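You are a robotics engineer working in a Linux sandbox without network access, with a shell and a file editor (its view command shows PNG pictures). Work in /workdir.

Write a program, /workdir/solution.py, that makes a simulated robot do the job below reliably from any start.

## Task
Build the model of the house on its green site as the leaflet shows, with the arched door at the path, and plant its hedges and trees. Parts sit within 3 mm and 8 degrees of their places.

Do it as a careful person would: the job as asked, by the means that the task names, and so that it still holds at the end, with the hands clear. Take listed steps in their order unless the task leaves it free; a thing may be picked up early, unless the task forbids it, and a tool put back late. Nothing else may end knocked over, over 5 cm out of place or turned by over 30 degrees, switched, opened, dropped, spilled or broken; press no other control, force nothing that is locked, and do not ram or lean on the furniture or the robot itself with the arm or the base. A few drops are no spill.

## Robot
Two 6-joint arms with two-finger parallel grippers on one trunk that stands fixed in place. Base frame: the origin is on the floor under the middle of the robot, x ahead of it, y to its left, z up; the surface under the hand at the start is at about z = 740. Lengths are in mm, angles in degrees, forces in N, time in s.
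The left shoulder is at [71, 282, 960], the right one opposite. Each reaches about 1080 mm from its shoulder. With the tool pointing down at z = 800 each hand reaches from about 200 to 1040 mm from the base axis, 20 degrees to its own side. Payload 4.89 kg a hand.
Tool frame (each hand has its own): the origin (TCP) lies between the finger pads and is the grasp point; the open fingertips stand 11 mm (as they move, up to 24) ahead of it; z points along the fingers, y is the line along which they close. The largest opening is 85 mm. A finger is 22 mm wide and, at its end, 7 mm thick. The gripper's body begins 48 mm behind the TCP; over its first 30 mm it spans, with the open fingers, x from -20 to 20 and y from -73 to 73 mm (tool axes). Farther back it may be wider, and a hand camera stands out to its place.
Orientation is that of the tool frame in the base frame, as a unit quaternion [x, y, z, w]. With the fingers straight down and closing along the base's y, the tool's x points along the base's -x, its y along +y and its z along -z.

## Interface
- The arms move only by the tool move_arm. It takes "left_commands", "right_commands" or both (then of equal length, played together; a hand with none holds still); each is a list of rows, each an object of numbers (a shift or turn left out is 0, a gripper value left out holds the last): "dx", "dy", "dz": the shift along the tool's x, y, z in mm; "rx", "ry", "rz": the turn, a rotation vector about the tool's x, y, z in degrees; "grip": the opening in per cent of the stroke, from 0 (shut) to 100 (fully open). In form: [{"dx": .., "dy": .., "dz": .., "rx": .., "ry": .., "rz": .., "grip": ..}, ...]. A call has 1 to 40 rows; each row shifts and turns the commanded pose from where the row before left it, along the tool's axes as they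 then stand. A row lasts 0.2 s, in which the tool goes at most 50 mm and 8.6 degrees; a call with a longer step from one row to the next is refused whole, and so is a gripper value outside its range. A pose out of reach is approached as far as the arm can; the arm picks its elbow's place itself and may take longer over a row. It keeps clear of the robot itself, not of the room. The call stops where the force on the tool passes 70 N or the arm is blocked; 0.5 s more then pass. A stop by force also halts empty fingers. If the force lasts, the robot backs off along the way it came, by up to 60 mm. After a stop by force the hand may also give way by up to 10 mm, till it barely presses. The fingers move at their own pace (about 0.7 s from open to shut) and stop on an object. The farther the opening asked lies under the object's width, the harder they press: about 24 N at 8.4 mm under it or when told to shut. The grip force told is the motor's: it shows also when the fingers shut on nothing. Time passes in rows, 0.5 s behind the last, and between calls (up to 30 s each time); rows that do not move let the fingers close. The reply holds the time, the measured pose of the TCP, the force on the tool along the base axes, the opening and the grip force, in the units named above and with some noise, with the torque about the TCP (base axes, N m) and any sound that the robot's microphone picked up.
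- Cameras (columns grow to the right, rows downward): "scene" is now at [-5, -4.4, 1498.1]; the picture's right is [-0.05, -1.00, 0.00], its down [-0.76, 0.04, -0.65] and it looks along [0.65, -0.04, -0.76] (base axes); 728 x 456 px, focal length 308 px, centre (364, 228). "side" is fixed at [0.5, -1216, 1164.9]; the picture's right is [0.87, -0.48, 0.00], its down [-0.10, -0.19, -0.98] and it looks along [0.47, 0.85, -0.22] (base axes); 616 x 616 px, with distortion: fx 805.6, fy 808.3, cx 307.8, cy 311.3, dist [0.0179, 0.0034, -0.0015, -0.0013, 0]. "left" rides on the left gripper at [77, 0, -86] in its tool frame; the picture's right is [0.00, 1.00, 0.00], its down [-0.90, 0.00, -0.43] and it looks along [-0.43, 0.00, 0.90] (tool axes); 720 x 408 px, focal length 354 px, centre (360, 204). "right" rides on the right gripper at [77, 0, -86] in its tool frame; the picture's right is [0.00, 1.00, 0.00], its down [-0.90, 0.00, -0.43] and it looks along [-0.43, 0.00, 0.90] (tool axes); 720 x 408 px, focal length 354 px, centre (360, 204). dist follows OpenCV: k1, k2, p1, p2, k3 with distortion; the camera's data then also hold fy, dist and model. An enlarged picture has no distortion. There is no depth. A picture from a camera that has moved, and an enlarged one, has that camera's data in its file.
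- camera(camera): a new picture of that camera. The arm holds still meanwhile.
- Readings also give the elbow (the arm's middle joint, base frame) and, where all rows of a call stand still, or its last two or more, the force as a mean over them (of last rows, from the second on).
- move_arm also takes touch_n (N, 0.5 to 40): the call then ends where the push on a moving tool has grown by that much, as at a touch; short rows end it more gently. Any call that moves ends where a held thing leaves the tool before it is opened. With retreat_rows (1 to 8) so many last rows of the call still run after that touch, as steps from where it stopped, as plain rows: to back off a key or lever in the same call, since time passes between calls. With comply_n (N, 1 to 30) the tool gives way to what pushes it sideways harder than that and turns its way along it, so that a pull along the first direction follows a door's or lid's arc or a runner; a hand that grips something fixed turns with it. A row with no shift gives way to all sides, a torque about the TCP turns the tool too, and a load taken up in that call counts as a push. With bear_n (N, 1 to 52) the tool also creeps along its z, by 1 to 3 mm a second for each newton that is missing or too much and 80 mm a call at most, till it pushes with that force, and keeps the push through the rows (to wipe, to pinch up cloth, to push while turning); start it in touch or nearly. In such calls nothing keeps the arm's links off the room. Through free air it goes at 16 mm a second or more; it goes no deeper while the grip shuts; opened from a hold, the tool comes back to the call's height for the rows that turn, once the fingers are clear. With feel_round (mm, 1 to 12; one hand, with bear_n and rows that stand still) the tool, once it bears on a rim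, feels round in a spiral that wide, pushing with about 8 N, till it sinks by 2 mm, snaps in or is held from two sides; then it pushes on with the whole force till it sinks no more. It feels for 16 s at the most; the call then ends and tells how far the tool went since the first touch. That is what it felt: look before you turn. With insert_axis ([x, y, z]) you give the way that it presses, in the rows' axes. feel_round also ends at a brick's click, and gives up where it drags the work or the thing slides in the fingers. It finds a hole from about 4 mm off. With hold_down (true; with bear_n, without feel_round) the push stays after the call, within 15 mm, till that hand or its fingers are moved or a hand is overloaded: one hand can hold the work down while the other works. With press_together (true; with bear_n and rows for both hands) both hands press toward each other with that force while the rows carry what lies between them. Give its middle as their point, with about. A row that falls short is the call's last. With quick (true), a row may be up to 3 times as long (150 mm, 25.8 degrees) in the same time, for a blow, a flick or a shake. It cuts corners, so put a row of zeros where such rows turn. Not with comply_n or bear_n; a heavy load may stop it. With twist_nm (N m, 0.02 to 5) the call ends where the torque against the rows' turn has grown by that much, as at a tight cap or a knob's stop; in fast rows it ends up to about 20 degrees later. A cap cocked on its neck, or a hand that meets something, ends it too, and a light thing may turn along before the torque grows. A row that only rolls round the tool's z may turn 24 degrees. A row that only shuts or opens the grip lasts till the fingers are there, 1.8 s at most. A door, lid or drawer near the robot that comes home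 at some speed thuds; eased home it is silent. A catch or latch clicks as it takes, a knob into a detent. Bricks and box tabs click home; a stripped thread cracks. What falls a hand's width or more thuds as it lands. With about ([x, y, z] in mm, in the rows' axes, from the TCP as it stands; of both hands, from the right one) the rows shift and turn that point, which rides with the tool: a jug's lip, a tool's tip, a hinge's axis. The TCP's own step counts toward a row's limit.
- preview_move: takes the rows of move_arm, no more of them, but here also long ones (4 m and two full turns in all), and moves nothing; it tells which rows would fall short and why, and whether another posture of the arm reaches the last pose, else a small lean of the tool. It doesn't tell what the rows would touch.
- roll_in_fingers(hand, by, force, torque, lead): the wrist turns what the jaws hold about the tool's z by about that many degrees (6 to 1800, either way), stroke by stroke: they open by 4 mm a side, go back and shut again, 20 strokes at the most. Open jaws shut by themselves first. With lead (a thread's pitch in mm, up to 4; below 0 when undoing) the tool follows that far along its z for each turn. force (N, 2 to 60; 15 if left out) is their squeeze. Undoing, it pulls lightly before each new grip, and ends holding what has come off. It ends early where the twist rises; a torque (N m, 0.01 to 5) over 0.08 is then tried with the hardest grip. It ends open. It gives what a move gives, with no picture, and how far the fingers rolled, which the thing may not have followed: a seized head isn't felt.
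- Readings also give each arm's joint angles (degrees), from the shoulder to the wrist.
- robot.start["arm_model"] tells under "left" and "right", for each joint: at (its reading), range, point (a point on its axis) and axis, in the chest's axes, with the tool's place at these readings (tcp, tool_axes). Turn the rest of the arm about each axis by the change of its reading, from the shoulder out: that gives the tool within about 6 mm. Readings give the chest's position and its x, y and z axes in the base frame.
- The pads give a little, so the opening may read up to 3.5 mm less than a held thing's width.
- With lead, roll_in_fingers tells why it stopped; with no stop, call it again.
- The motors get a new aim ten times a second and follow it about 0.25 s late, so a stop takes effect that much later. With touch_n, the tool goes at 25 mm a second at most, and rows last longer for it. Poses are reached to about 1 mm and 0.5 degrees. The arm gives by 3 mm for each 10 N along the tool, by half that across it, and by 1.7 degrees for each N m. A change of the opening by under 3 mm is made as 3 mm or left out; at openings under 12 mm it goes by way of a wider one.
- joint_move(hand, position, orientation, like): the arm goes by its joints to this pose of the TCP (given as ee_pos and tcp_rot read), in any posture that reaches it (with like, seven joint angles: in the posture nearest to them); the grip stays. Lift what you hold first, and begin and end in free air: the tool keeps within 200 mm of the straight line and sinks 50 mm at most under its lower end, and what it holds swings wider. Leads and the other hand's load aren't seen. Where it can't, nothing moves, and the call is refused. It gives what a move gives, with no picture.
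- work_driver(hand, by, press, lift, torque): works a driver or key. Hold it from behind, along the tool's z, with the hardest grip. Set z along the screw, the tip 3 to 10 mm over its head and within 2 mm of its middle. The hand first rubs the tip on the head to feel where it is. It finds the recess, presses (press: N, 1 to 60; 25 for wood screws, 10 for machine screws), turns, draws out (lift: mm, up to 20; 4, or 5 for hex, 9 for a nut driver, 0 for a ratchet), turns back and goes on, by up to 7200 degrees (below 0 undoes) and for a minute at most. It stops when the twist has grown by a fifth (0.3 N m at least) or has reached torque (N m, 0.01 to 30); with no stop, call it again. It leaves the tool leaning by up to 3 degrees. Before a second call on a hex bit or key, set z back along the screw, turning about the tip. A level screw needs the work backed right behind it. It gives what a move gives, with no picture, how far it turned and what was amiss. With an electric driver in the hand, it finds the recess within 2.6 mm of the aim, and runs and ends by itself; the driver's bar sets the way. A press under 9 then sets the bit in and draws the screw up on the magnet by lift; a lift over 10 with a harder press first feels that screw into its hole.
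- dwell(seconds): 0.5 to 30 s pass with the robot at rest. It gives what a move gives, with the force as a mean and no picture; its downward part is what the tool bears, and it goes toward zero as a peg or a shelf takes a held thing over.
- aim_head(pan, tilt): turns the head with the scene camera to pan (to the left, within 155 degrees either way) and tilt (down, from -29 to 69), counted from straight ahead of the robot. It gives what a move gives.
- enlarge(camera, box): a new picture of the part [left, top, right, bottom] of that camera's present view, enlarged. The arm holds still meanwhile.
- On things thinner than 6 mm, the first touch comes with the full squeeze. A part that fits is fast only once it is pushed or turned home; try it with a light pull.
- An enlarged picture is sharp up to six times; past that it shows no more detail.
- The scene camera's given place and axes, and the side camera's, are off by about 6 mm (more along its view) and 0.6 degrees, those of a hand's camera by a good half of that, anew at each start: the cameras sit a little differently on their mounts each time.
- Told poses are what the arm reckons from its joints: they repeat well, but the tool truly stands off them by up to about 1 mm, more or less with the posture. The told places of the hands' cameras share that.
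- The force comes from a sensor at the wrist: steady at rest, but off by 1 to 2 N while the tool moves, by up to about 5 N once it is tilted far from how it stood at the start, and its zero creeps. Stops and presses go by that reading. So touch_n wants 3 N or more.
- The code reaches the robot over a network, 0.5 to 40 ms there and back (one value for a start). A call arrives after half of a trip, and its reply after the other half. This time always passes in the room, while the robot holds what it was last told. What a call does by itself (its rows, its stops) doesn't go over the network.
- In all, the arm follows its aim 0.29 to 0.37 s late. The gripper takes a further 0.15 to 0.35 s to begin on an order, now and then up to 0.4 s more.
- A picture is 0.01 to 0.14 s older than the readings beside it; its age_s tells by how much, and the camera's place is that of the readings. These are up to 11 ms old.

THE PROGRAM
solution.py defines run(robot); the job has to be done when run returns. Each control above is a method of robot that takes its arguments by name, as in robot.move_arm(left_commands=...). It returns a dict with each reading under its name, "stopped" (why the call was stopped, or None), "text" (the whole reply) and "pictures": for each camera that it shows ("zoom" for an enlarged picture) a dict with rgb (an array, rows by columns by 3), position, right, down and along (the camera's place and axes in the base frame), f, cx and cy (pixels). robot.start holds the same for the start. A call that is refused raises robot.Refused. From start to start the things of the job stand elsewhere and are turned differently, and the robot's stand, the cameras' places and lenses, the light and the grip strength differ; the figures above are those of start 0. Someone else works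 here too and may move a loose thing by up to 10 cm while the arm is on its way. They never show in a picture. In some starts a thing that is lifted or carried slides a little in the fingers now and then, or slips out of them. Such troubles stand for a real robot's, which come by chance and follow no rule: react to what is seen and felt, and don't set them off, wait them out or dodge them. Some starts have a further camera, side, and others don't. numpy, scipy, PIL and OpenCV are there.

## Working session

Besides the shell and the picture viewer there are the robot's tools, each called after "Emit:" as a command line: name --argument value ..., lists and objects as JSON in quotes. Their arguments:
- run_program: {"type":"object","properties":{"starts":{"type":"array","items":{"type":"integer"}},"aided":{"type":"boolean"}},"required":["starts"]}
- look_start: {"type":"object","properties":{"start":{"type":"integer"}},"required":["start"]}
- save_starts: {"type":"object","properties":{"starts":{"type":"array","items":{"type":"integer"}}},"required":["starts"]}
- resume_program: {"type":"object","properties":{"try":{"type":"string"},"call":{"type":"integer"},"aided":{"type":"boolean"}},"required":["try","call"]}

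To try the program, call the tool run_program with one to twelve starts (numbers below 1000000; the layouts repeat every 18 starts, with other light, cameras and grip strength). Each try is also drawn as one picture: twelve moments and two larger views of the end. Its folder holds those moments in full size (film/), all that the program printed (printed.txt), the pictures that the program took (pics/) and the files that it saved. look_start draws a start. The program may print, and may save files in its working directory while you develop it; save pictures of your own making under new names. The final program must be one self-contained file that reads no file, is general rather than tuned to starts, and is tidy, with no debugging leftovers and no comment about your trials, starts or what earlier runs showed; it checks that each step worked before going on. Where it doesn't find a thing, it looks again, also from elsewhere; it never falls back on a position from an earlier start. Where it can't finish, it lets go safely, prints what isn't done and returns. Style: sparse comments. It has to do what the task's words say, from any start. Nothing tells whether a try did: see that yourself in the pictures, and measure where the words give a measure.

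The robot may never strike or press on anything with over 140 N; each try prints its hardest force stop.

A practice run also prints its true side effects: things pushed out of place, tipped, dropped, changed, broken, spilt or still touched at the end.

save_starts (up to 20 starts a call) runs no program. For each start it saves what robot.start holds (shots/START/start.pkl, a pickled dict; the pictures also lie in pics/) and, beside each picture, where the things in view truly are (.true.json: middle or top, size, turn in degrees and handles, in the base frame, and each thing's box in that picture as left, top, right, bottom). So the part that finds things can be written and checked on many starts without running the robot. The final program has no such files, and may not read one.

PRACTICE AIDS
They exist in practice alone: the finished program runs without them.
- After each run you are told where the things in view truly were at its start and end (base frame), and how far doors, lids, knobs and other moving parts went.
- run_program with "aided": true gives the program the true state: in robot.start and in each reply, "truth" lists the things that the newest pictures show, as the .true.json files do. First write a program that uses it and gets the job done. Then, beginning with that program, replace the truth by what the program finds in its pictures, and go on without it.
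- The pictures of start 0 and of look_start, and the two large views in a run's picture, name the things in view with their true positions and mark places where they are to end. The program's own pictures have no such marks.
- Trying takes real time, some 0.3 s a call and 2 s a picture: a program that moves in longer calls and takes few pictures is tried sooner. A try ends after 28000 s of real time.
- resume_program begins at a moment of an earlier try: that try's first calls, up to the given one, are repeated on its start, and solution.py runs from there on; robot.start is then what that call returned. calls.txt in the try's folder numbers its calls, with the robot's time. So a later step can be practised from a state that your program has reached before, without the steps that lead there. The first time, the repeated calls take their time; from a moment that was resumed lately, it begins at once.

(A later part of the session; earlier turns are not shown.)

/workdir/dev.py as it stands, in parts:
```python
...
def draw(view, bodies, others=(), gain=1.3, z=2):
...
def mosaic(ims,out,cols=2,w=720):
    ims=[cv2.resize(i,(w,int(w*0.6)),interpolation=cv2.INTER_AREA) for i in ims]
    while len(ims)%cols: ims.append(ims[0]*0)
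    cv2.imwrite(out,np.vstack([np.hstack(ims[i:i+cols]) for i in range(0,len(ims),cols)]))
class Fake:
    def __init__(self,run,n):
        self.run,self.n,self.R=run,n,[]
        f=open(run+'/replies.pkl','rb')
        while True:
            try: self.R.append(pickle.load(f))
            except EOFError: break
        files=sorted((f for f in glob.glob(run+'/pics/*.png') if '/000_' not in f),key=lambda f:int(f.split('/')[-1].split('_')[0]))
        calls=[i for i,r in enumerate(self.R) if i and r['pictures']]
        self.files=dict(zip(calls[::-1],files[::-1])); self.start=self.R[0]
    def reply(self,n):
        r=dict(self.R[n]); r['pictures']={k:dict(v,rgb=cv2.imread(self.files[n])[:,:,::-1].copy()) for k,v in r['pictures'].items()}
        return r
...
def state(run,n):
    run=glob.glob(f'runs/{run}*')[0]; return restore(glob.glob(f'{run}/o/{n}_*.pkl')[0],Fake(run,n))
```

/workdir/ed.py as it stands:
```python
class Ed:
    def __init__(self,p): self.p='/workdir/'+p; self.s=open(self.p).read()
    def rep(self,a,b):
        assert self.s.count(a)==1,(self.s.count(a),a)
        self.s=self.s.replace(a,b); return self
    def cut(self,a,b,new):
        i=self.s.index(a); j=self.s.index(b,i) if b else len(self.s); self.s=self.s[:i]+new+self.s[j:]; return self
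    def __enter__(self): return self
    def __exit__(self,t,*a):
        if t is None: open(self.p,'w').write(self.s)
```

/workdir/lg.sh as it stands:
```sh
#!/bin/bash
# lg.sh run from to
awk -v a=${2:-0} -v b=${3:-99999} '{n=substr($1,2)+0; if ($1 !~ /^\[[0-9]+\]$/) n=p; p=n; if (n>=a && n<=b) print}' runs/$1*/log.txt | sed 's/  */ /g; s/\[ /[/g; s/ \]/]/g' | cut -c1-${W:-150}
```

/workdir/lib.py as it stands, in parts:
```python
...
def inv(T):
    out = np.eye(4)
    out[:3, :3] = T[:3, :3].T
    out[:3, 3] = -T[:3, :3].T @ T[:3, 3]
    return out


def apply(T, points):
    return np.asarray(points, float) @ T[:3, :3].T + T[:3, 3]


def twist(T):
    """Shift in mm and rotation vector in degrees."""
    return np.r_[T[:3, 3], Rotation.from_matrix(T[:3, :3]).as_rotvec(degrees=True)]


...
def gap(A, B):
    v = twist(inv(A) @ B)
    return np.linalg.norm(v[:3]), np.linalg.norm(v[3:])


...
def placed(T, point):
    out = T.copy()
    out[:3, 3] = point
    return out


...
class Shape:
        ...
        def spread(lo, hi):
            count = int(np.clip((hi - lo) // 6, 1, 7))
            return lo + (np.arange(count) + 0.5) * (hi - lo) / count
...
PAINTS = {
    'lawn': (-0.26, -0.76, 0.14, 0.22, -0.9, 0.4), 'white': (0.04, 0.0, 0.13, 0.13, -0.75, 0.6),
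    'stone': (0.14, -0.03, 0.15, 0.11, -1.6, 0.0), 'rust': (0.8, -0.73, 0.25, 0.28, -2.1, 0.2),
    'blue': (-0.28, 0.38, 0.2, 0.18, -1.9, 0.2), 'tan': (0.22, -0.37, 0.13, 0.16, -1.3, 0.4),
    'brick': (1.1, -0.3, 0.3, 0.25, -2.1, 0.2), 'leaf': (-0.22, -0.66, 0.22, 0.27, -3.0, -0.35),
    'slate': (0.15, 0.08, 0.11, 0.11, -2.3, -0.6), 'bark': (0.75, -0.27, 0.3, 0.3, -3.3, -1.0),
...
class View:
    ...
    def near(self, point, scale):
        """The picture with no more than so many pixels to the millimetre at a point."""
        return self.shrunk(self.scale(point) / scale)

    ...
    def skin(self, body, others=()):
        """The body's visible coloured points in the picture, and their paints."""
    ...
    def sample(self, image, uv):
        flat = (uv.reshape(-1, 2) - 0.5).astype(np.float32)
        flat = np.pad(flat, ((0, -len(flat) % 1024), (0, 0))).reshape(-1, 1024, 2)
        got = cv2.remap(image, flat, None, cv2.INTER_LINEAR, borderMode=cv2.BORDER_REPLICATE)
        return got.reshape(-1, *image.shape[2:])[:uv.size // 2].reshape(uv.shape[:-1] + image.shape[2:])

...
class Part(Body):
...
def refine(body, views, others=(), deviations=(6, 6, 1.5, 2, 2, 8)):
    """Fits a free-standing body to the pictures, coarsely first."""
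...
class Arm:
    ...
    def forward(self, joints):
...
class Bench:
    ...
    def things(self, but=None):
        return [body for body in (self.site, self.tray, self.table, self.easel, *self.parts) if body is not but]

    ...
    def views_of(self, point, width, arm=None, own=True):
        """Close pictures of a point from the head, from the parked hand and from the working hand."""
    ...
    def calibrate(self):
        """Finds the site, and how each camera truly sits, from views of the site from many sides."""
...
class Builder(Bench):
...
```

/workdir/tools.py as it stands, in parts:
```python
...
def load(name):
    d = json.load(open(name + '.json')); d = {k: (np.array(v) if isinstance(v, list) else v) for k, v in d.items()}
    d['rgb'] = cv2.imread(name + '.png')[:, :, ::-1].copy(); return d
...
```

```bash
cd /workdir; for r in 016_start1 016_start4 017_start2 017_start3 017_start5 017_start6; do W=200 ./lg.sh $r | grep CAL; done; cat > t.py <<'EOF'
from dev import *
import lib
F=Fake('runs/017_start6',0); B=Builder(F)
calls=[]
f0=lib.fit
def spy(pairs,free,*a):
    r=f0(pairs,free,*a); calls.append((pairs,free,r)); return r
lib.fit=spy
B.calibrate()
pairs,free,r=calls[-2]
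print(twist(B.site.T), np.sqrt(np.diag(r.spread[B.site])))
for v,b in pairs: print(r.seen[v,b], twist(inv(v.slack.anchor)@v.slack.T), v.f, v.centre)
mosaic([draw(v,[B.site],[]) for v,b in pairs],'v/a.jpg',3,520)
EOF
python3 t.py
```

```text
[26] CAL 5s [699.23, -50.18, 773.52, -0.01, 0.0, 0.08] easel [130.4 59.3 -21.8 -0.2 0.2 1.5] [-3.4 3.7 0.6 -0.5 0.2 -0.1] [0.4 -4.2 5.4 -0.6 0. -0.2] [-1.2 2.6 -7.5 -0.1 -0.2 0.4]
[24] CAL 4s [799.78, 50.89, 773.93, 0.01, -0.01, -0.04] easel [136.4 -3.8 -17.8 -0.6 -0.2 -9.1] [-1.7 -4.1 14.4 -0.3 0.2 0.1] [-0.4 0.1 -2.4 -0.2 0.2 0.] [1.4 0.2 -0.1 0.2 -0. 0.2]
[26] CAL 6s [699.15, -97.84, 772.6, 0.01, 0.0, 0.13] easel [126.2 -41. -25.3 1.2 -0.2 6.9] [-8.9 -2.6 6.9 -0.1 0.6 -0.6] [2.4 -3.7 4.6 0. -0. -0.3] [0.4 2.3 -2.4 0. -0.4 -0.3]
[24] CAL 5s [750.92, -98.7, 774.86, 0.0, -0.01, 0.07] easel [103.8 42. -32.7 0.6 0.2 1.] [-5.2 -6.5 2.7 -0. 0.5 -0.2] [1. 2.6 -1.3 0. -0.3 -0.1] [1.1 -0.4 5.5 0.1 0. -0.1]
[26] CAL 6s [700.69, -49.11, 772.97, 0.0, 0.01, -0.03] easel [103.8 -51.8 -23.9 0.9 -0.6 -0.3] [-2.6 -5.1 10.1 -0.2 0. -0.1] [1.5 0.8 4.3 -0.4 0.2 0.2] [1.8 0.2 -5.8 -0.2 0.3 -0.1]
[26] CAL 6s [698.99, -99.73, 769.17, -0.0, 0.01, 0.17] easel [120.5 9. -18.1 0.3 0.4 1.7] [-7. -1.2 9.7 -0.4 0.5 0.2] [-1.1 -3.9 -2.7 -0. 0.2 -0.1] [1.5 -0.8 0.1 -0.3 0.1 -0.]Traceback (most recent call last):
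  File "/workdir/t.py", line 3, in <module>
    F=Fake('runs/017_start6',0); B=Builder(F)
                                   ~~~~~~~^^^
  File "/workdir/lib.py", line 1491, in __init__
    super().__init__(robot)
    ~~~~~~~~~~~~~~~~^^^^^^^
  File "/workdir/lib.py", line 1259, in __init__
    self.head = Eye(robot)
                ~~~^^^^^^^
  File "/workdir/lib.py", line 1122, in __init__
    self.lens = View(robot.start['pictures'][self.name], self.mount)
                ~~~~^^^^^^^^^^^^^^^^^^^^^^^^^^^^^^^^^^^^^^^^^^^^^^^^
  File "/workdir/lib.py", line 321, in __init__
    self.rgb = np.ascontiguousarray(np.asarray(picture['rgb'])[:, :, :3])
                                               ~~~~~~~^^^^^^^
KeyError: 'rgb'
```

View /workdir/v/a.jpg

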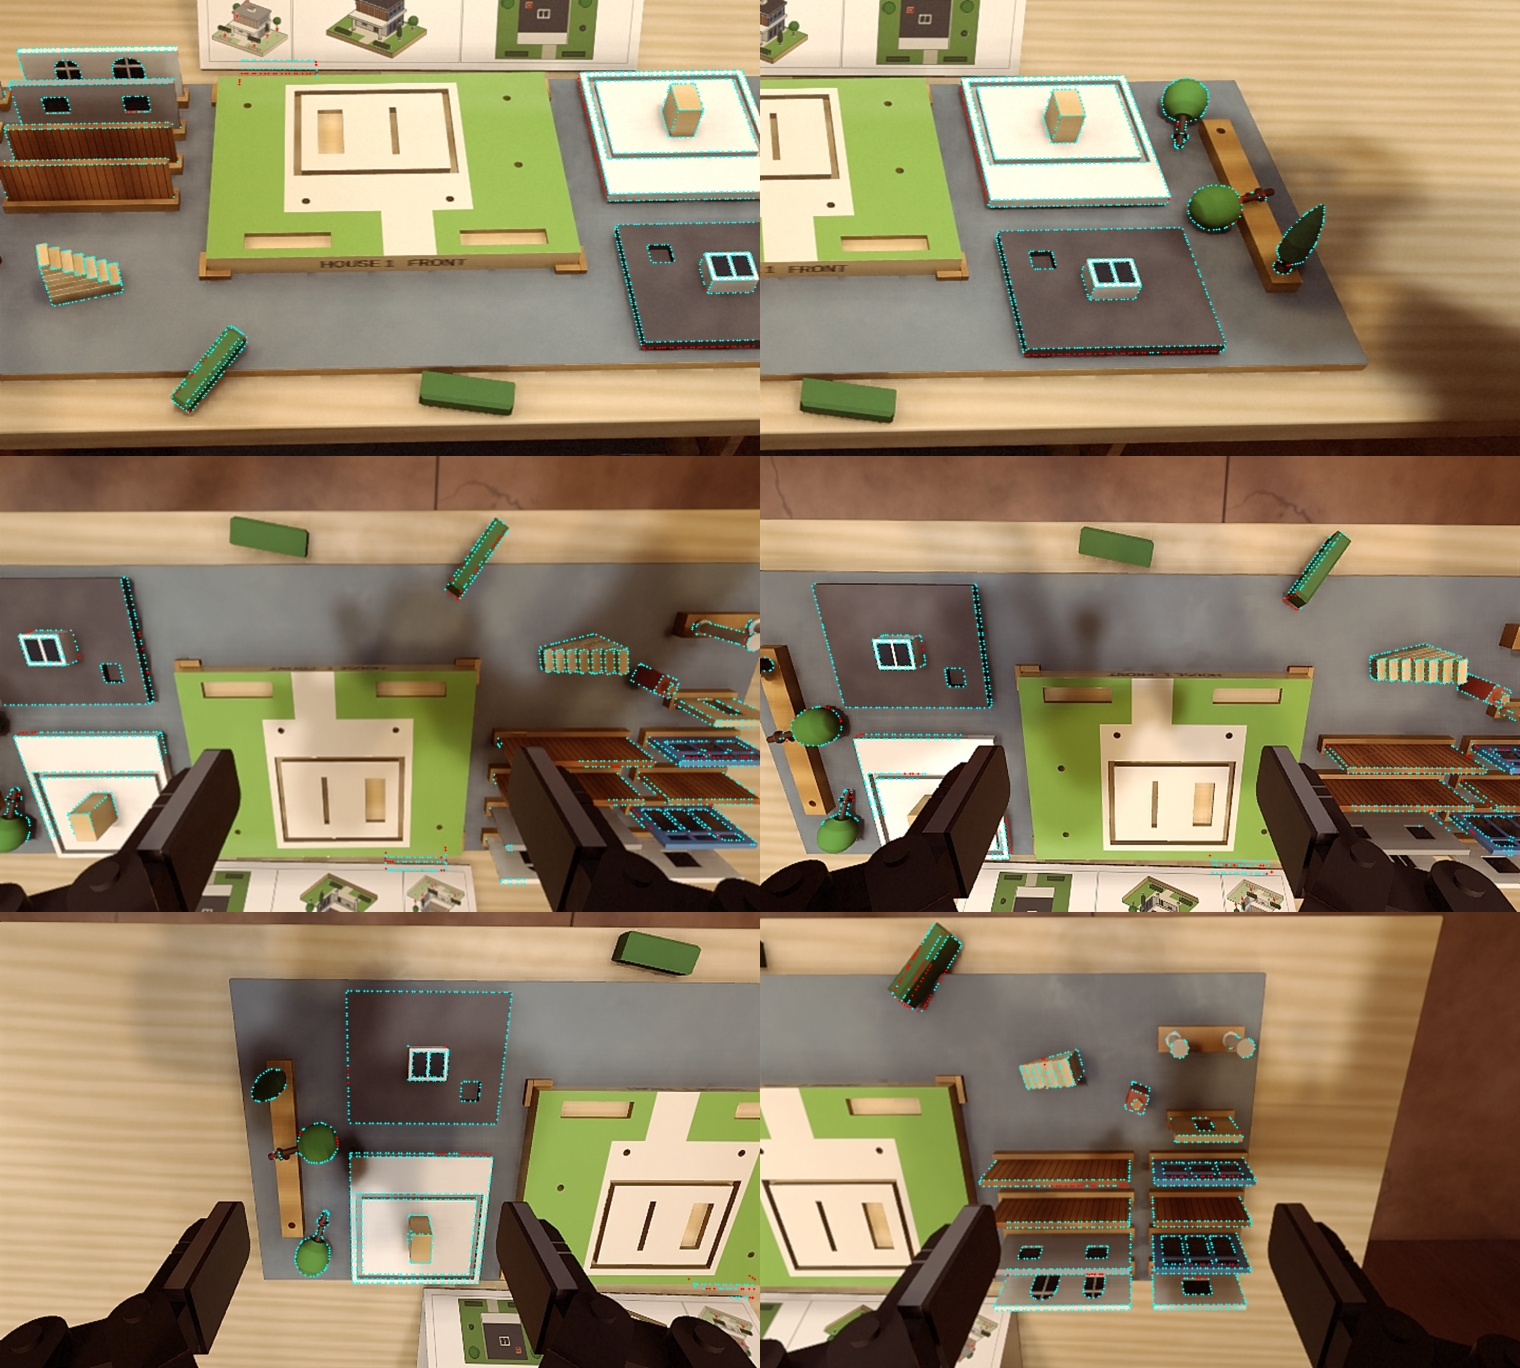

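```bash
cd /workdir; python3 - <<'EOF'
from ed import Ed
with Ed('dev.py') as e:
    e.rep("self.start=self.R[0]","self.start=dict(self.R[0]); self.start['pictures']={k:dict(v,rgb=np.zeros((int(v['cy']*2),int(v['cx']*2),3),np.uint8)) for k,v in self.R[0]['pictures'].items()}")
EOF
python3 t.py
```

```text
[698.99 -99.73 769.17  -0.     0.01   0.17] [0.24 0.25 0.75 0.02 0.02 0.13]
(964, 948) [-0.01  0.    0.01 -0.    0.    0.  ] 1288.4 [311.1 320.5]
(850, 801) [-0.2   0.11  0.4   0.09 -0.06  0.02] 354.1 [360. 204.]
(934, 916) [-0.07 -0.75 -0.95  0.07  0.05  0.01] 354.1 [360. 204.]
(899, 857) [-0.03  0.43  0.52 -0.1  -0.02 -0.  ] 354.1 [360. 204.]
(885, 880) [ 0.29  0.17  0.02 -0.06  0.03 -0.03] 354.1 [360. 204.]
(741, 741) [ 0.44 -0.32 -0.69  0.09  0.12  0.04] 354.1 [360. 204.]
(936, 524) [-0.7   0.68  1.66 -0.17 -0.18 -0.02] 354.1 [360. 204.]
(909, 881) [ 0.19 -0.05 -0.58  0.02  0.06 -0.  ] 354.1 [360. 204.]
(906, 899) [ 0.08 -0.33 -0.39  0.06  0.   -0.01] 354.1 [360. 204.]
```

```bash
cd /workdir; cat > ov.py <<'EOF'
import sys,glob,cv2,numpy as np
run=glob.glob(f'runs/{sys.argv[1]}*')[0]
ims=[cv2.imread(f'{run}/o/{n}.jpg') for n in sys.argv[2:]]
w=max(i.shape[1] for i in ims); im=np.vstack([np.pad(i,((0,0),(0,w-i.shape[1]),(0,0))) for i in ims])
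cv2.imwrite('v/a.jpg',cv2.resize(im,None,fx=0.8,fy=0.8,interpolation=cv2.INTER_AREA))
EOF
python3 ov.py 017_start6 565 581 590 560; ./lg.sh 017_start6 581 590
```

```text
[581] inspect 1s [-27.7 -420.3 -9.2 102.3 32.5 -115.4] 
[581] plan 8s right 34.5 [-1.4 0. 51.6] pick 9.6 t41 o49 place 11.4 t45
[582] grip 49 49.1 [-0.6 -0.3 1.] 
[583] send r 3 miss [0.2 -0.3 -0.] [-0.3 -0.3 -0.] F [-0.4 -0.3 1.5] T [-9 1 -4] w 49.1 
[584] send r 16 6 miss [0.3 -0.5 -0.1] [0.3 0.3 0.1] F [-0.7 -2.7 4.3] T [-2 -1 -1] w 49.1 
[585] grip 0 37.6 [-0.3 -0.2 1.4] 
[586] send r 7 miss [0.3 -0.1 -1.] [0.2 0.1 0.1] F [-1.2 -0.4 1.3] T [-5 -8 -11] w 37.6 
[587] send r 22 miss [0.3 -0.1 0.2] [0.3 -0.1 0.2] F [-0.1 -1.5 -1.6] T [28 10 -14] w 37.6 
[590] measure 0.87/0.68 3 [57.2 -132.2 14. -5.7 -15.8 -27.8] 
[590] in hand [-0.5 1.6 0.7 2.5 -16.6 -0.1]
[590] TROUBLE no free way
```

View /workdir/v/a.jpg

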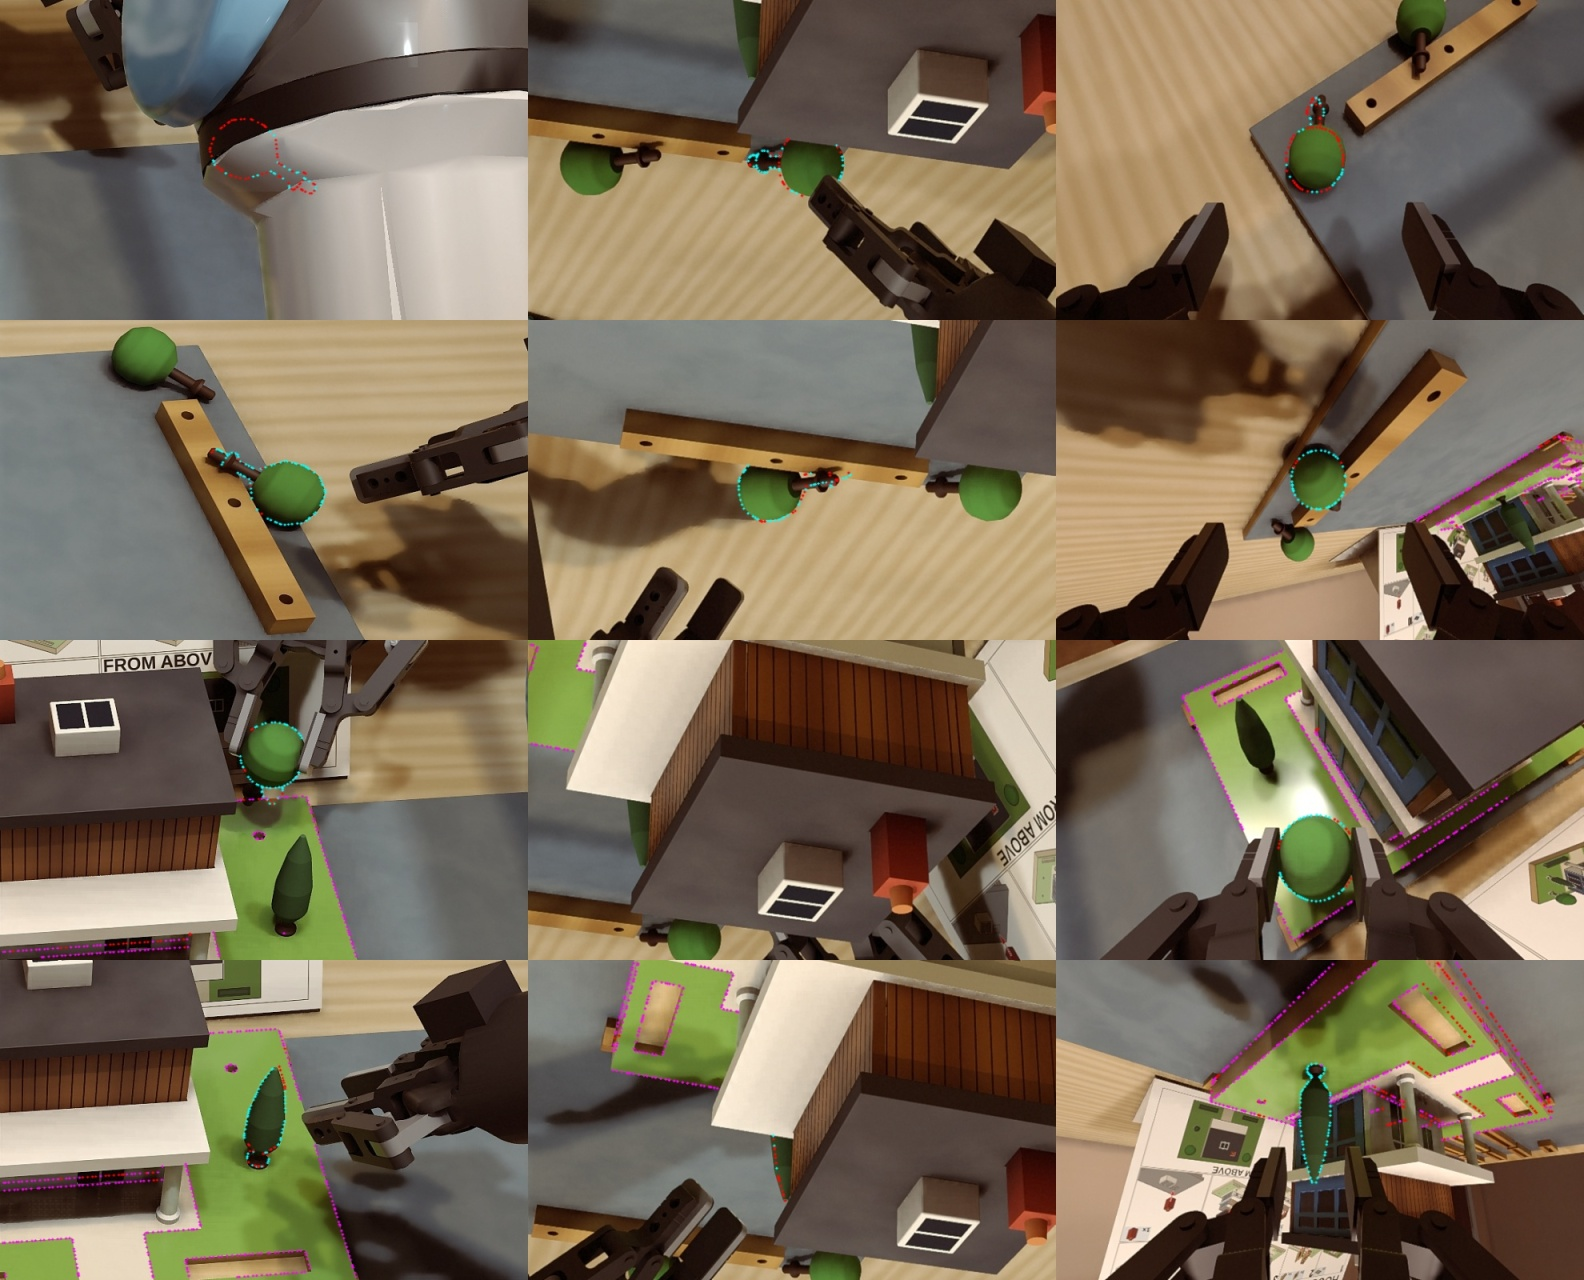

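```bash
cd /workdir; cat > t.py <<'EOF'
from dev import *
ims=[]
for n in (562,):
    B=state('017_start6',n); a=B.arms[1]; T,P,A=a.forward(a.joints); print(P,A,T[:3,3],a.reply['right_elbow'])
EOF
ls runs/017_start6/o | grep -E "^56"; python3 t.py; W=230 ./lg.sh 017_start3 543 560 | cut -c1-200;  W=170 ./lg.sh 017_start3 65 95 | grep -v "send\|grip"; python3 - <<'EOF'
import pickle
f=open('/workdir/runs/017_start3/replies.pkl','rb'); R=[pickle.load(f) for _ in range(560)]
for n in (221,434,557,558): print(n,R[n]['stopped'],[k for k in R[n] if k not in R[0]], R[n].get('heard'))
EOF
```

```text
560.jpg
560_step.pkl
562_inspect.pkl
565.jpg
565_survey.pkl
569_step.pkl
[[  59.8  -420.    960.  ]
 [  66.25 -282.13  960.  ]
 [ 426.86 -430.19 1174.11]
 [ 794.52 -447.48 1039.1 ]
 [ 800.45 -320.58 1039.11]
 [ 848.88 -381.98  921.27]] [[ 0.    0.    1.  ]
 [ 0.05  1.    0.  ]
 [ 0.05  1.   -0.  ]
 [-0.05 -1.   -0.  ]
 [-0.89  0.04  0.46]
 [-0.4  -0.57 -0.71]] [ 792.12 -463.34  819.66] [426.8, -430.1, 1174.0]
[543] SURVEY 2s missing []
[543] roof [0.8 0.8 110.1] tilt 0 [0.6 1.1 0.5 0.]
[543] hedge [-192.7 23.4 -20.1] tilt 1 [0.9 1.4 2.5 0.]
[543] hedge [-248.3 -132.8 -23.8] tilt 17 [-57.7 -154.8 -1.7 0.]
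[543] round tree [101.9 -470.9 -16.8] tilt 76 
[543] chimney [-96.9 306.7 -21.8] tilt 2 [1.1 1.4 1. 0.]
[543] short white wall [195.1 -185.9 -23.7] tilt 7 [163.3 -564.4 17.9 90.]
[543] arched wall [-74.7 144.9 -23.3] tilt 8 [-18.3 143.7 -14.7 1.]
[543] STEP 14 chimney
[543] plan 2s left 9.9 [0. 0. 16.] pick 0.1 t2 o28 place 2.2 t0
[544] send l 9 miss [-1. 0.5 -0.5] [0.2 0. 0.] F [0.3 0.1 0.4] T [-5 5 4] w 84.8 
[547] inspect 1s [-97.9 305.9 -21.7 -0.2 -0.2 38.2] [0.6 1.2 1.1 0.]
[547] plan 1s left 9.6 [0. 0. 16.] pick -0.3 t0 o28 place 2.2 t0
[548] grip 28 28.3 [0.1 -0.2 0.5] 
[549] send l 3 miss [-0.1 -0.2 0.4] [0.1 -0.3 -0.2] F [0.2 0.3 0.3] T [-7 1 3] w 28.3 
[550] send l 16 6 miss [-0.1 -0.2 -0.7] [0.2 0.3 0.2] F [-0.2 0.3 0.5] T [-6 -3 3] w 28.3 
[551] grip 0 17.9 [-0.1 0.4 0.4] 
[552] send l 7 miss [-0.2 -0.3 -0.6] [0.2 0.3 0.2] F [0.2 0. -0.1] T [-3 1 2] w 17.9 
[553] send l 20 miss [1.1 -0.5 -0.9] [0.1 0.5 0.] F [-0.1 0.5 0.5] T [-9 -1 3] w 17.9 
[556] measure 0.84/0.71 3 [30.9 47.1 142.9 0.1 -2.2 -0.1] [1.9 1.4 0.7 0.]
[556] in hand [-0.3 1.6 -0.7 0. -2.7 0.1]
[557] send l 21 miss [2.6 -0.4 90.8] [-0.5 -1.1 -0.1] F [-0.3 1.1 4.1] T [1 2 5] w 17.9 STOP the force on the tool passed its limit at 78 N (the reading
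[558] send l 16 miss [5.1 0.3 90.6] [-0.7 -3.1 -0.2] F [-0.1 -0.2 5.7] T [-6 4 4] w 17.9 STOP the force on the tool passed its limit at 76 N (the reading
[559] send l 50 7 miss [5.2 0.3 98.8] [-0.7 -3.1 -0.2] F [-0.4 0.3 3.5] T [-6 -1 2] w 17.9 STOP the force on the tool changed by as much as was asked; the 
[560] send l 16 miss [3.8 -0.1 90.9] [-0.2 -0.7 -0.1] F [-0.3 0.5 5.8] T [10 -3 3] w 17.9 STOP the force on the tool passed its limit at 79 N (the reading
[65] measure 0.93/0.76 3 [-0.2 -18.1 -8.3 -0. -0. -0.1] [0.7 1.2 0.6 0.]
[65] DONE 0 [0.4 0.1]
[65] STEP 1 staircase
[65] plan 1s left 7.4 [10. 0. 18.] pick 0.1 t1 o32 place 0.8 t0
[70] TROUBLE it is not where it was
[74] SURVEY 22s missing ['staircase']
[74] canopy floor [21.1 -272.3 -22.6] tilt 0 [1.3 1.2 0.8 0.]
[74] roof [-178.9 -280.1 -22.1] tilt 0 [1.3 1. 1.2 0.]
[74] hedge [-192.7 23.4 -20.1] tilt 1 [0.9 1.4 2.5 0.]
[74] hedge [-248.3 -132.8 -23.8] tilt 17 [-57.7 -154.8 -1.7 0.]
[74] round tree [101.9 -470.9 -16.8] tilt 76 
[74] chimney [-96.9 306.7 -21.8] tilt 2 [1.1 1.4 1. 0.]
[74] STEP 1 staircase
[77] SURVEY 20s missing ['staircase']
[77] canopy floor [21.1 -272.3 -22.6] tilt 0 [1.3 1.2 0.8 0.]
[77] roof [-178.9 -280.1 -22.1] tilt 0 [1.3 1. 1.2 0.]
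[77] hedge [-192.7 23.4 -20.1] tilt 1 [0.9 1.4 2.5 0.]
[77] hedge [-248.3 -132.8 -23.8] tilt 17 [-57.7 -154.8 -1.7 0.]
[77] round tree [101.9 -470.9 -16.8] tilt 76 
[77] chimney [-96.9 306.7 -21.8] tilt 2 [1.1 1.4 1. 0.]
[90] SURVEY 52s missing []
[90] canopy floor [21.1 -272.3 -22.6] tilt 0 [1.3 1.2 0.8 0.]
[90] roof [-178.9 -280.1 -22.1] tilt 0 [1.3 1. 1.2 0.]
[90] hedge [-192.7 23.4 -20.1] tilt 1 [0.9 1.4 2.5 0.]
[90] hedge [-248.3 -132.8 -23.8] tilt 17 [-57.7 -154.8 -1.7 0.]
[90] round tree [101.9 -470.9 -16.8] tilt 76 
[90] chimney [-96.9 306.7 -21.8] tilt 2 [1.1 1.4 1. 0.]
[90] staircase [-226.5 149.6 5.8] tilt 89 [1. 1.8 2.1 0.]
[90] plan 3s left 32.3 [14.9 0. 27.1] pick 9.2 t44 o32 place 14.4 t45
[94] inspect 16s [-228.9 149.6 8.1 30. 86.2 -31.1] [-1.8 1.3 4.1 0.]
[94] plan 3s left 31.7 [14.9 0. 27.1] pick 8.6 t45 o32 place 14.4 t45
221 stopped in row 6 (left hand): the held thing left the tool; the commanded pose is now the measured one ["left joints allow a turn about the tool's z of", 'stopped in row 6 (left hand)'] None
434 None ["left joints allow a turn about the tool's z of"] None
557 stopped in row 15 (left hand): the force on the tool passed its limit at 78 N (the readings are from after the stop); the commanded pose is now the measured one ["left joints allow a turn about the tool's z of", 'stops so far', 'stopped in row 15 (left hand)'] None
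558 stopped in row 9 (left hand): the force on the tool passed its limit at 76 N (the readings are from after the stop); the commanded pose is now the measured one ["left joints allow a turn about the tool's z of", 'stops so far', 'stopped in row 9 (left hand)'] None
```

```bash
cd /workdir; cat > tl.py <<'EOF'
import pickle,sys,glob,numpy as np
for run in sys.argv[1:]:
    f=open(glob.glob(f'/workdir/runs/{run}*')[0]+'/replies.pkl','rb'); last={}; n=-1
    while True:
        try: r=pickle.load(f); n+=1
        except EOFError: break
        seen={}
        for t in r.get('truth') or []:
            if t['name'] in ('staircase','chimney','hedge','flat roof','canopy floor'):
                c=np.array(t['centre']); k=t['name']
                if k in last and np.linalg.norm(c-last[k][0])>4 and c[2]<790 and last[k][0][2]<790 and abs(c[0]-last[k][0][0])<110: print(run,k,last[k][1],last[k][0],'->',n,c,t['tilt'],t['yaw'])
                last[k]=c,n
EOF
python3 tl.py 016_start1 016_start4 017_start2 017_start3 017_start5 017_start6; ./lg.sh 017_start3 62 71;  python3 ov.py 017_start3 70 94
```

```text
017_start5 hedge 597 [573.  26. 784.] -> 598 [573.  25. 780.] 1 -90.0
017_start6 flat roof 438 [ 536. -393.  768.] -> 439 [ 606. -409.  769.] 0 80.0
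[62] send l 8 miss [-0.5 -0.2 0.5] [-0.2 -0.2 -0.1] F [0.4 0.1 -0.2] T [-3 5 2] w 14.0 
[65] measure 0.93/0.76 3 [-0.2 -18.1 -8.3 -0. -0. -0.1] [0.7 1.2 0.6 0.]
[65] DONE 0 [0.4 0.1]
[65] STEP 1 staircase
[65] plan 1s left 7.4 [10. 0. 18.] pick 0.1 t1 o32 place 0.8 t0
[66] grip 85 85.3 [0.1 0. -0.3] 
[67] send l 8 miss [-0.1 0.7 0.4] [-0.3 0.1 -0.3] F [0.2 -0.5 -0.3] T [7 2 2] w 85.3 
[70] TROUBLE it is not where it was
[71] send l 11 miss [0.2 0.2 0.5] [0.2 0.1 -0.1] F [0.6 1.2 -0.3] T [-14 13 -4] w 85.3 
```

View /workdir/v/a.jpg

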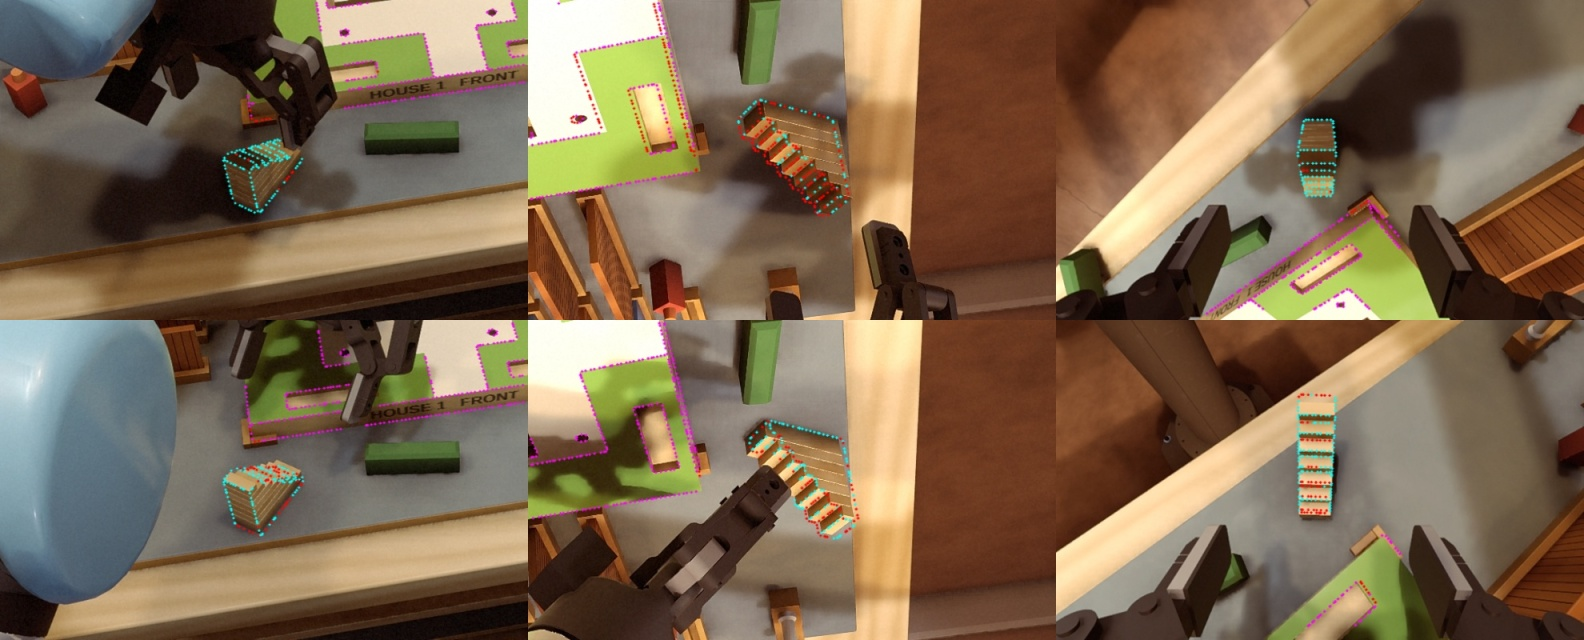

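```bash
cd /workdir; cat > col.py <<'EOF'
from dev import *
import collections
D=collections.defaultdict(list); Q=collections.defaultdict(list)
for run in ('016_start1','016_start4','017_start2','017_start3','017_start5','017_start6'):
    steps=sorted(int(f.split('/')[-1].split('_')[0]) for f in glob.glob(f'runs/{run}/o/*_inspect.pkl'))
    for n in steps:
        B=state(run,n); arm=max(B.arms,key=lambda a:gap(a.aim,a.home)[0])
        p=min([p for p in B.parts if p not in B.placed.values()],key=lambda p:np.linalg.norm(p.middle-apply(arm.aim,Z*70)))
        try: V=B.views_of(p.middle,330,arm)
        except Exception as e: continue
        for q in B.parts:
            if np.linalg.norm(q.middle-p.middle)>130: continue
            b=Part(q.kind,q.T); m=refine(b,V,B.things(q),(2,2,2,2,2,2))
            if m.edges<0.78: continue
            Q[q.kind.name].append((m.edges,m.colours))
            for v in V:
                v=v.near(b.middle,1.6); uv,paints=v.skin(b,B.things(q))
                for pt in set(paints):
                    t=v.sample(v.tones,uv[paints==pt]); t[:,:2]-=v.mount.white; D[q.kind.name,pt].append(t)
pickle.dump(dict(D),open('colours2.pkl','wb'))
for k,v in sorted(Q.items()): print(k,len(v),np.percentile(v,[5,50],axis=0).T.ravel())
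EOF
time python3 col.py; cat > t.py <<'EOF'
import pickle,numpy as np,cv2,collections
from lib import PAINTS
np.set_printoptions(suppress=True,precision=2,linewidth=200)
D=pickle.load(open('colours2.pkl','rb'))
P=collections.defaultdict(list)
for (k,p),v in D.items(): P[p+('*' if k=='staircase' else '')]+=v
for p,v in sorted(P.items()):
    t=np.vstack(v); s=f'{p:6s} {len(t):5d} L{np.percentile(t[:,2],[3,50,97])}'
    for lo,hi in ((5,25),(35,65),(75,95)):
        a,b=np.percentile(t[:,2],[lo,hi]); u=t[(t[:,2]>=a)&(t[:,2]<=b)]; q=np.percentile(u,[16,50,84],axis=0)
        s+=f' | {q[1]} ±{(q[2]-q[0])[:2]/2}'
    print(s, PAINTS[p.strip('*')])
EOF
python3 t.py | sed 's/  */ /g'
```

```text
arched wall 13 [0.81 0.94 0.4  0.52]
canopy floor 8 [0.89 0.95 0.47 0.71]
chimney 30 [0.85 0.91 0.63 0.78]
column 29 [0.83 0.9  0.22 0.58]
cypress 5 [0.9  0.92 0.6  0.78]
hedge 3 [0.9  0.92 0.66 0.75]
long slatted wall 46 [0.85 0.93 0.48 0.65]
low glazed wall 30 [0.84 0.94 0.53 0.71]
partition 7 [0.88 0.96 0.48 0.64]
roof 4 [0.91 0.92 0.41 0.48]
round tree 3 [0.8  0.82 0.58 0.67]
short slatted wall 27 [0.83 0.93 0.57 0.75]
short white wall 8 [0.91 0.95 0.44 0.51]
staircase 7 [0.87 0.93 0.15 0.39]
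stone wall 8 [0.84 0.92 0.07 0.53]
tall glazed wall 11 [0.87 0.96 0.55 0.77]
bark 266 L[-3.01 -1.82 -0.11] | [ 0.6 -0.03 -2.69] ±[0.1 0.06] | [ 0.7 -0.27 -1.82] ±[0.13 0.14] | [ 0.38 -0.19 -0.99] ±[0.14 0.13] (0.75, -0.27, 0.3, 0.3, -3.3, -1.0)
blue 2006 L[-2.13 -0.92 -0.07] | [ 0.03 0.26 -1.46] ±[0.18 0.18] | [-0.23 0.42 -0.92] ±[0.16 0.12] | [-0.41 0.4 -0.22] ±[0.08 0.06] (-0.28, 0.38, 0.2, 0.18, -1.9, 0.2)
brick 2968 L[-2.25 -1.15 -0.08] | [ 1.24 -0.11 -1.71] ±[0.22 0.11] | [ 1.3 -0.3 -1.15] ±[0.13 0.11] | [ 1.16 -0.4 -0.49] ±[0.16 0.14] (1.1, -0.3, 0.3, 0.25, -2.1, 0.2)
crown 164 L[-2.71 -1.15 -0.41] | [-0.09 -0.82 -2.16] ±[0.14 0.13] | [-0.46 -0.98 -1.15] ±[0.07 0.09] | [-0.57 -0.89 -0.55] ±[0.03 0.04] (-0.44, -0.88, 0.2, 0.27, -2.4, -0.2)
dark 812 L[-3.16 -2.13 -1.67] | [ 0.36 0.07 -2.73] ±[0.16 0.12] | [ 0.48 0.02 -2.13] ±[0.14 0.16] | [ 0.5 -0.07 -1.86] ±[0.11 0.16] (0.15, 0.0, 0.6, 0.6, -4.5, -1.2)
leaf 513 L[-2.78 -1.87 -0.61] | [-0.02 -0.47 -2.45] ±[0.09 0.14] | [-0.14 -0.65 -1.87] ±[0.1 0.08] | [-0.37 -0.5 -0.99] ±[0.09 0.11] (-0.22, -0.66, 0.22, 0.27, -3.0, -0.35)
rust 6322 L[-2.33 -1.17 -0.12] | [ 1.02 -0.35 -1.74] ±[0.12 0.13] | [ 0.88 -0.7 -1.17] ±[0.1 0.16] | [ 0.67 -0.78 -0.59] ±[0.11 0.15] (0.8, -0.73, 0.25, 0.28, -2.1, 0.2)
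slate 615 L[-2.9 -1.54 -0.81] | [ 0.56 -0.03 -2.45] ±[0.11 0.09] | [ 0.3 0.06 -1.54] ±[0.1 0.08] | [ 0.2 0.08 -1.13] ±[0.07 0.03] (0.15, 0.08, 0.11, 0.11, -2.3, -0.6)
stone 654 L[-2.67 -1.25 -0.25] | [ 0.53 -0.2 -1.85] ±[0.08 0.12] | [ 0.26 -0.04 -1.25] ±[0.07 0.1 ] | [ 0.11 0.01 -0.8 ] ±[0.06 0.13] (0.14, -0.03, 0.15, 0.11, -1.6, 0.0)
tan 1263 L[-1.35 -0.56 0.18] | [ 0.27 -0.45 -0.82] ±[0.17 0.21] | [ 0.21 -0.38 -0.56] ±[0.08 0.1 ] | [ 0.14 -0.3 -0.23] ±[0.08 0.09] (0.22, -0.37, 0.13, 0.16, -1.3, 0.4)
tan* 363 L[-1.46 -0.65 0.07] | [ 0.44 -0.47 -1.15] ±[0.15 0.19] | [ 0.38 -0.56 -0.65] ±[0.08 0.16] | [ 0.24 -0.51 -0.19] ±[0.09 0.16] (0.22, -0.37, 0.13, 0.16, -1.3, 0.4)
white 5967 L[-1.47 -0.46 0.13] | [ 0.28 -0.21 -0.98] ±[0.09 0.14] | [ 0.11 -0.06 -0.46] ±[0.09 0.11] | [ 0. 0.06 -0.12] ±[0.08 0.09] (0.04, 0.0, 0.13, 0.13, -0.75, 0.6)
real	1m25.239s
user	1m24.313s
sys	0m0.652s
```

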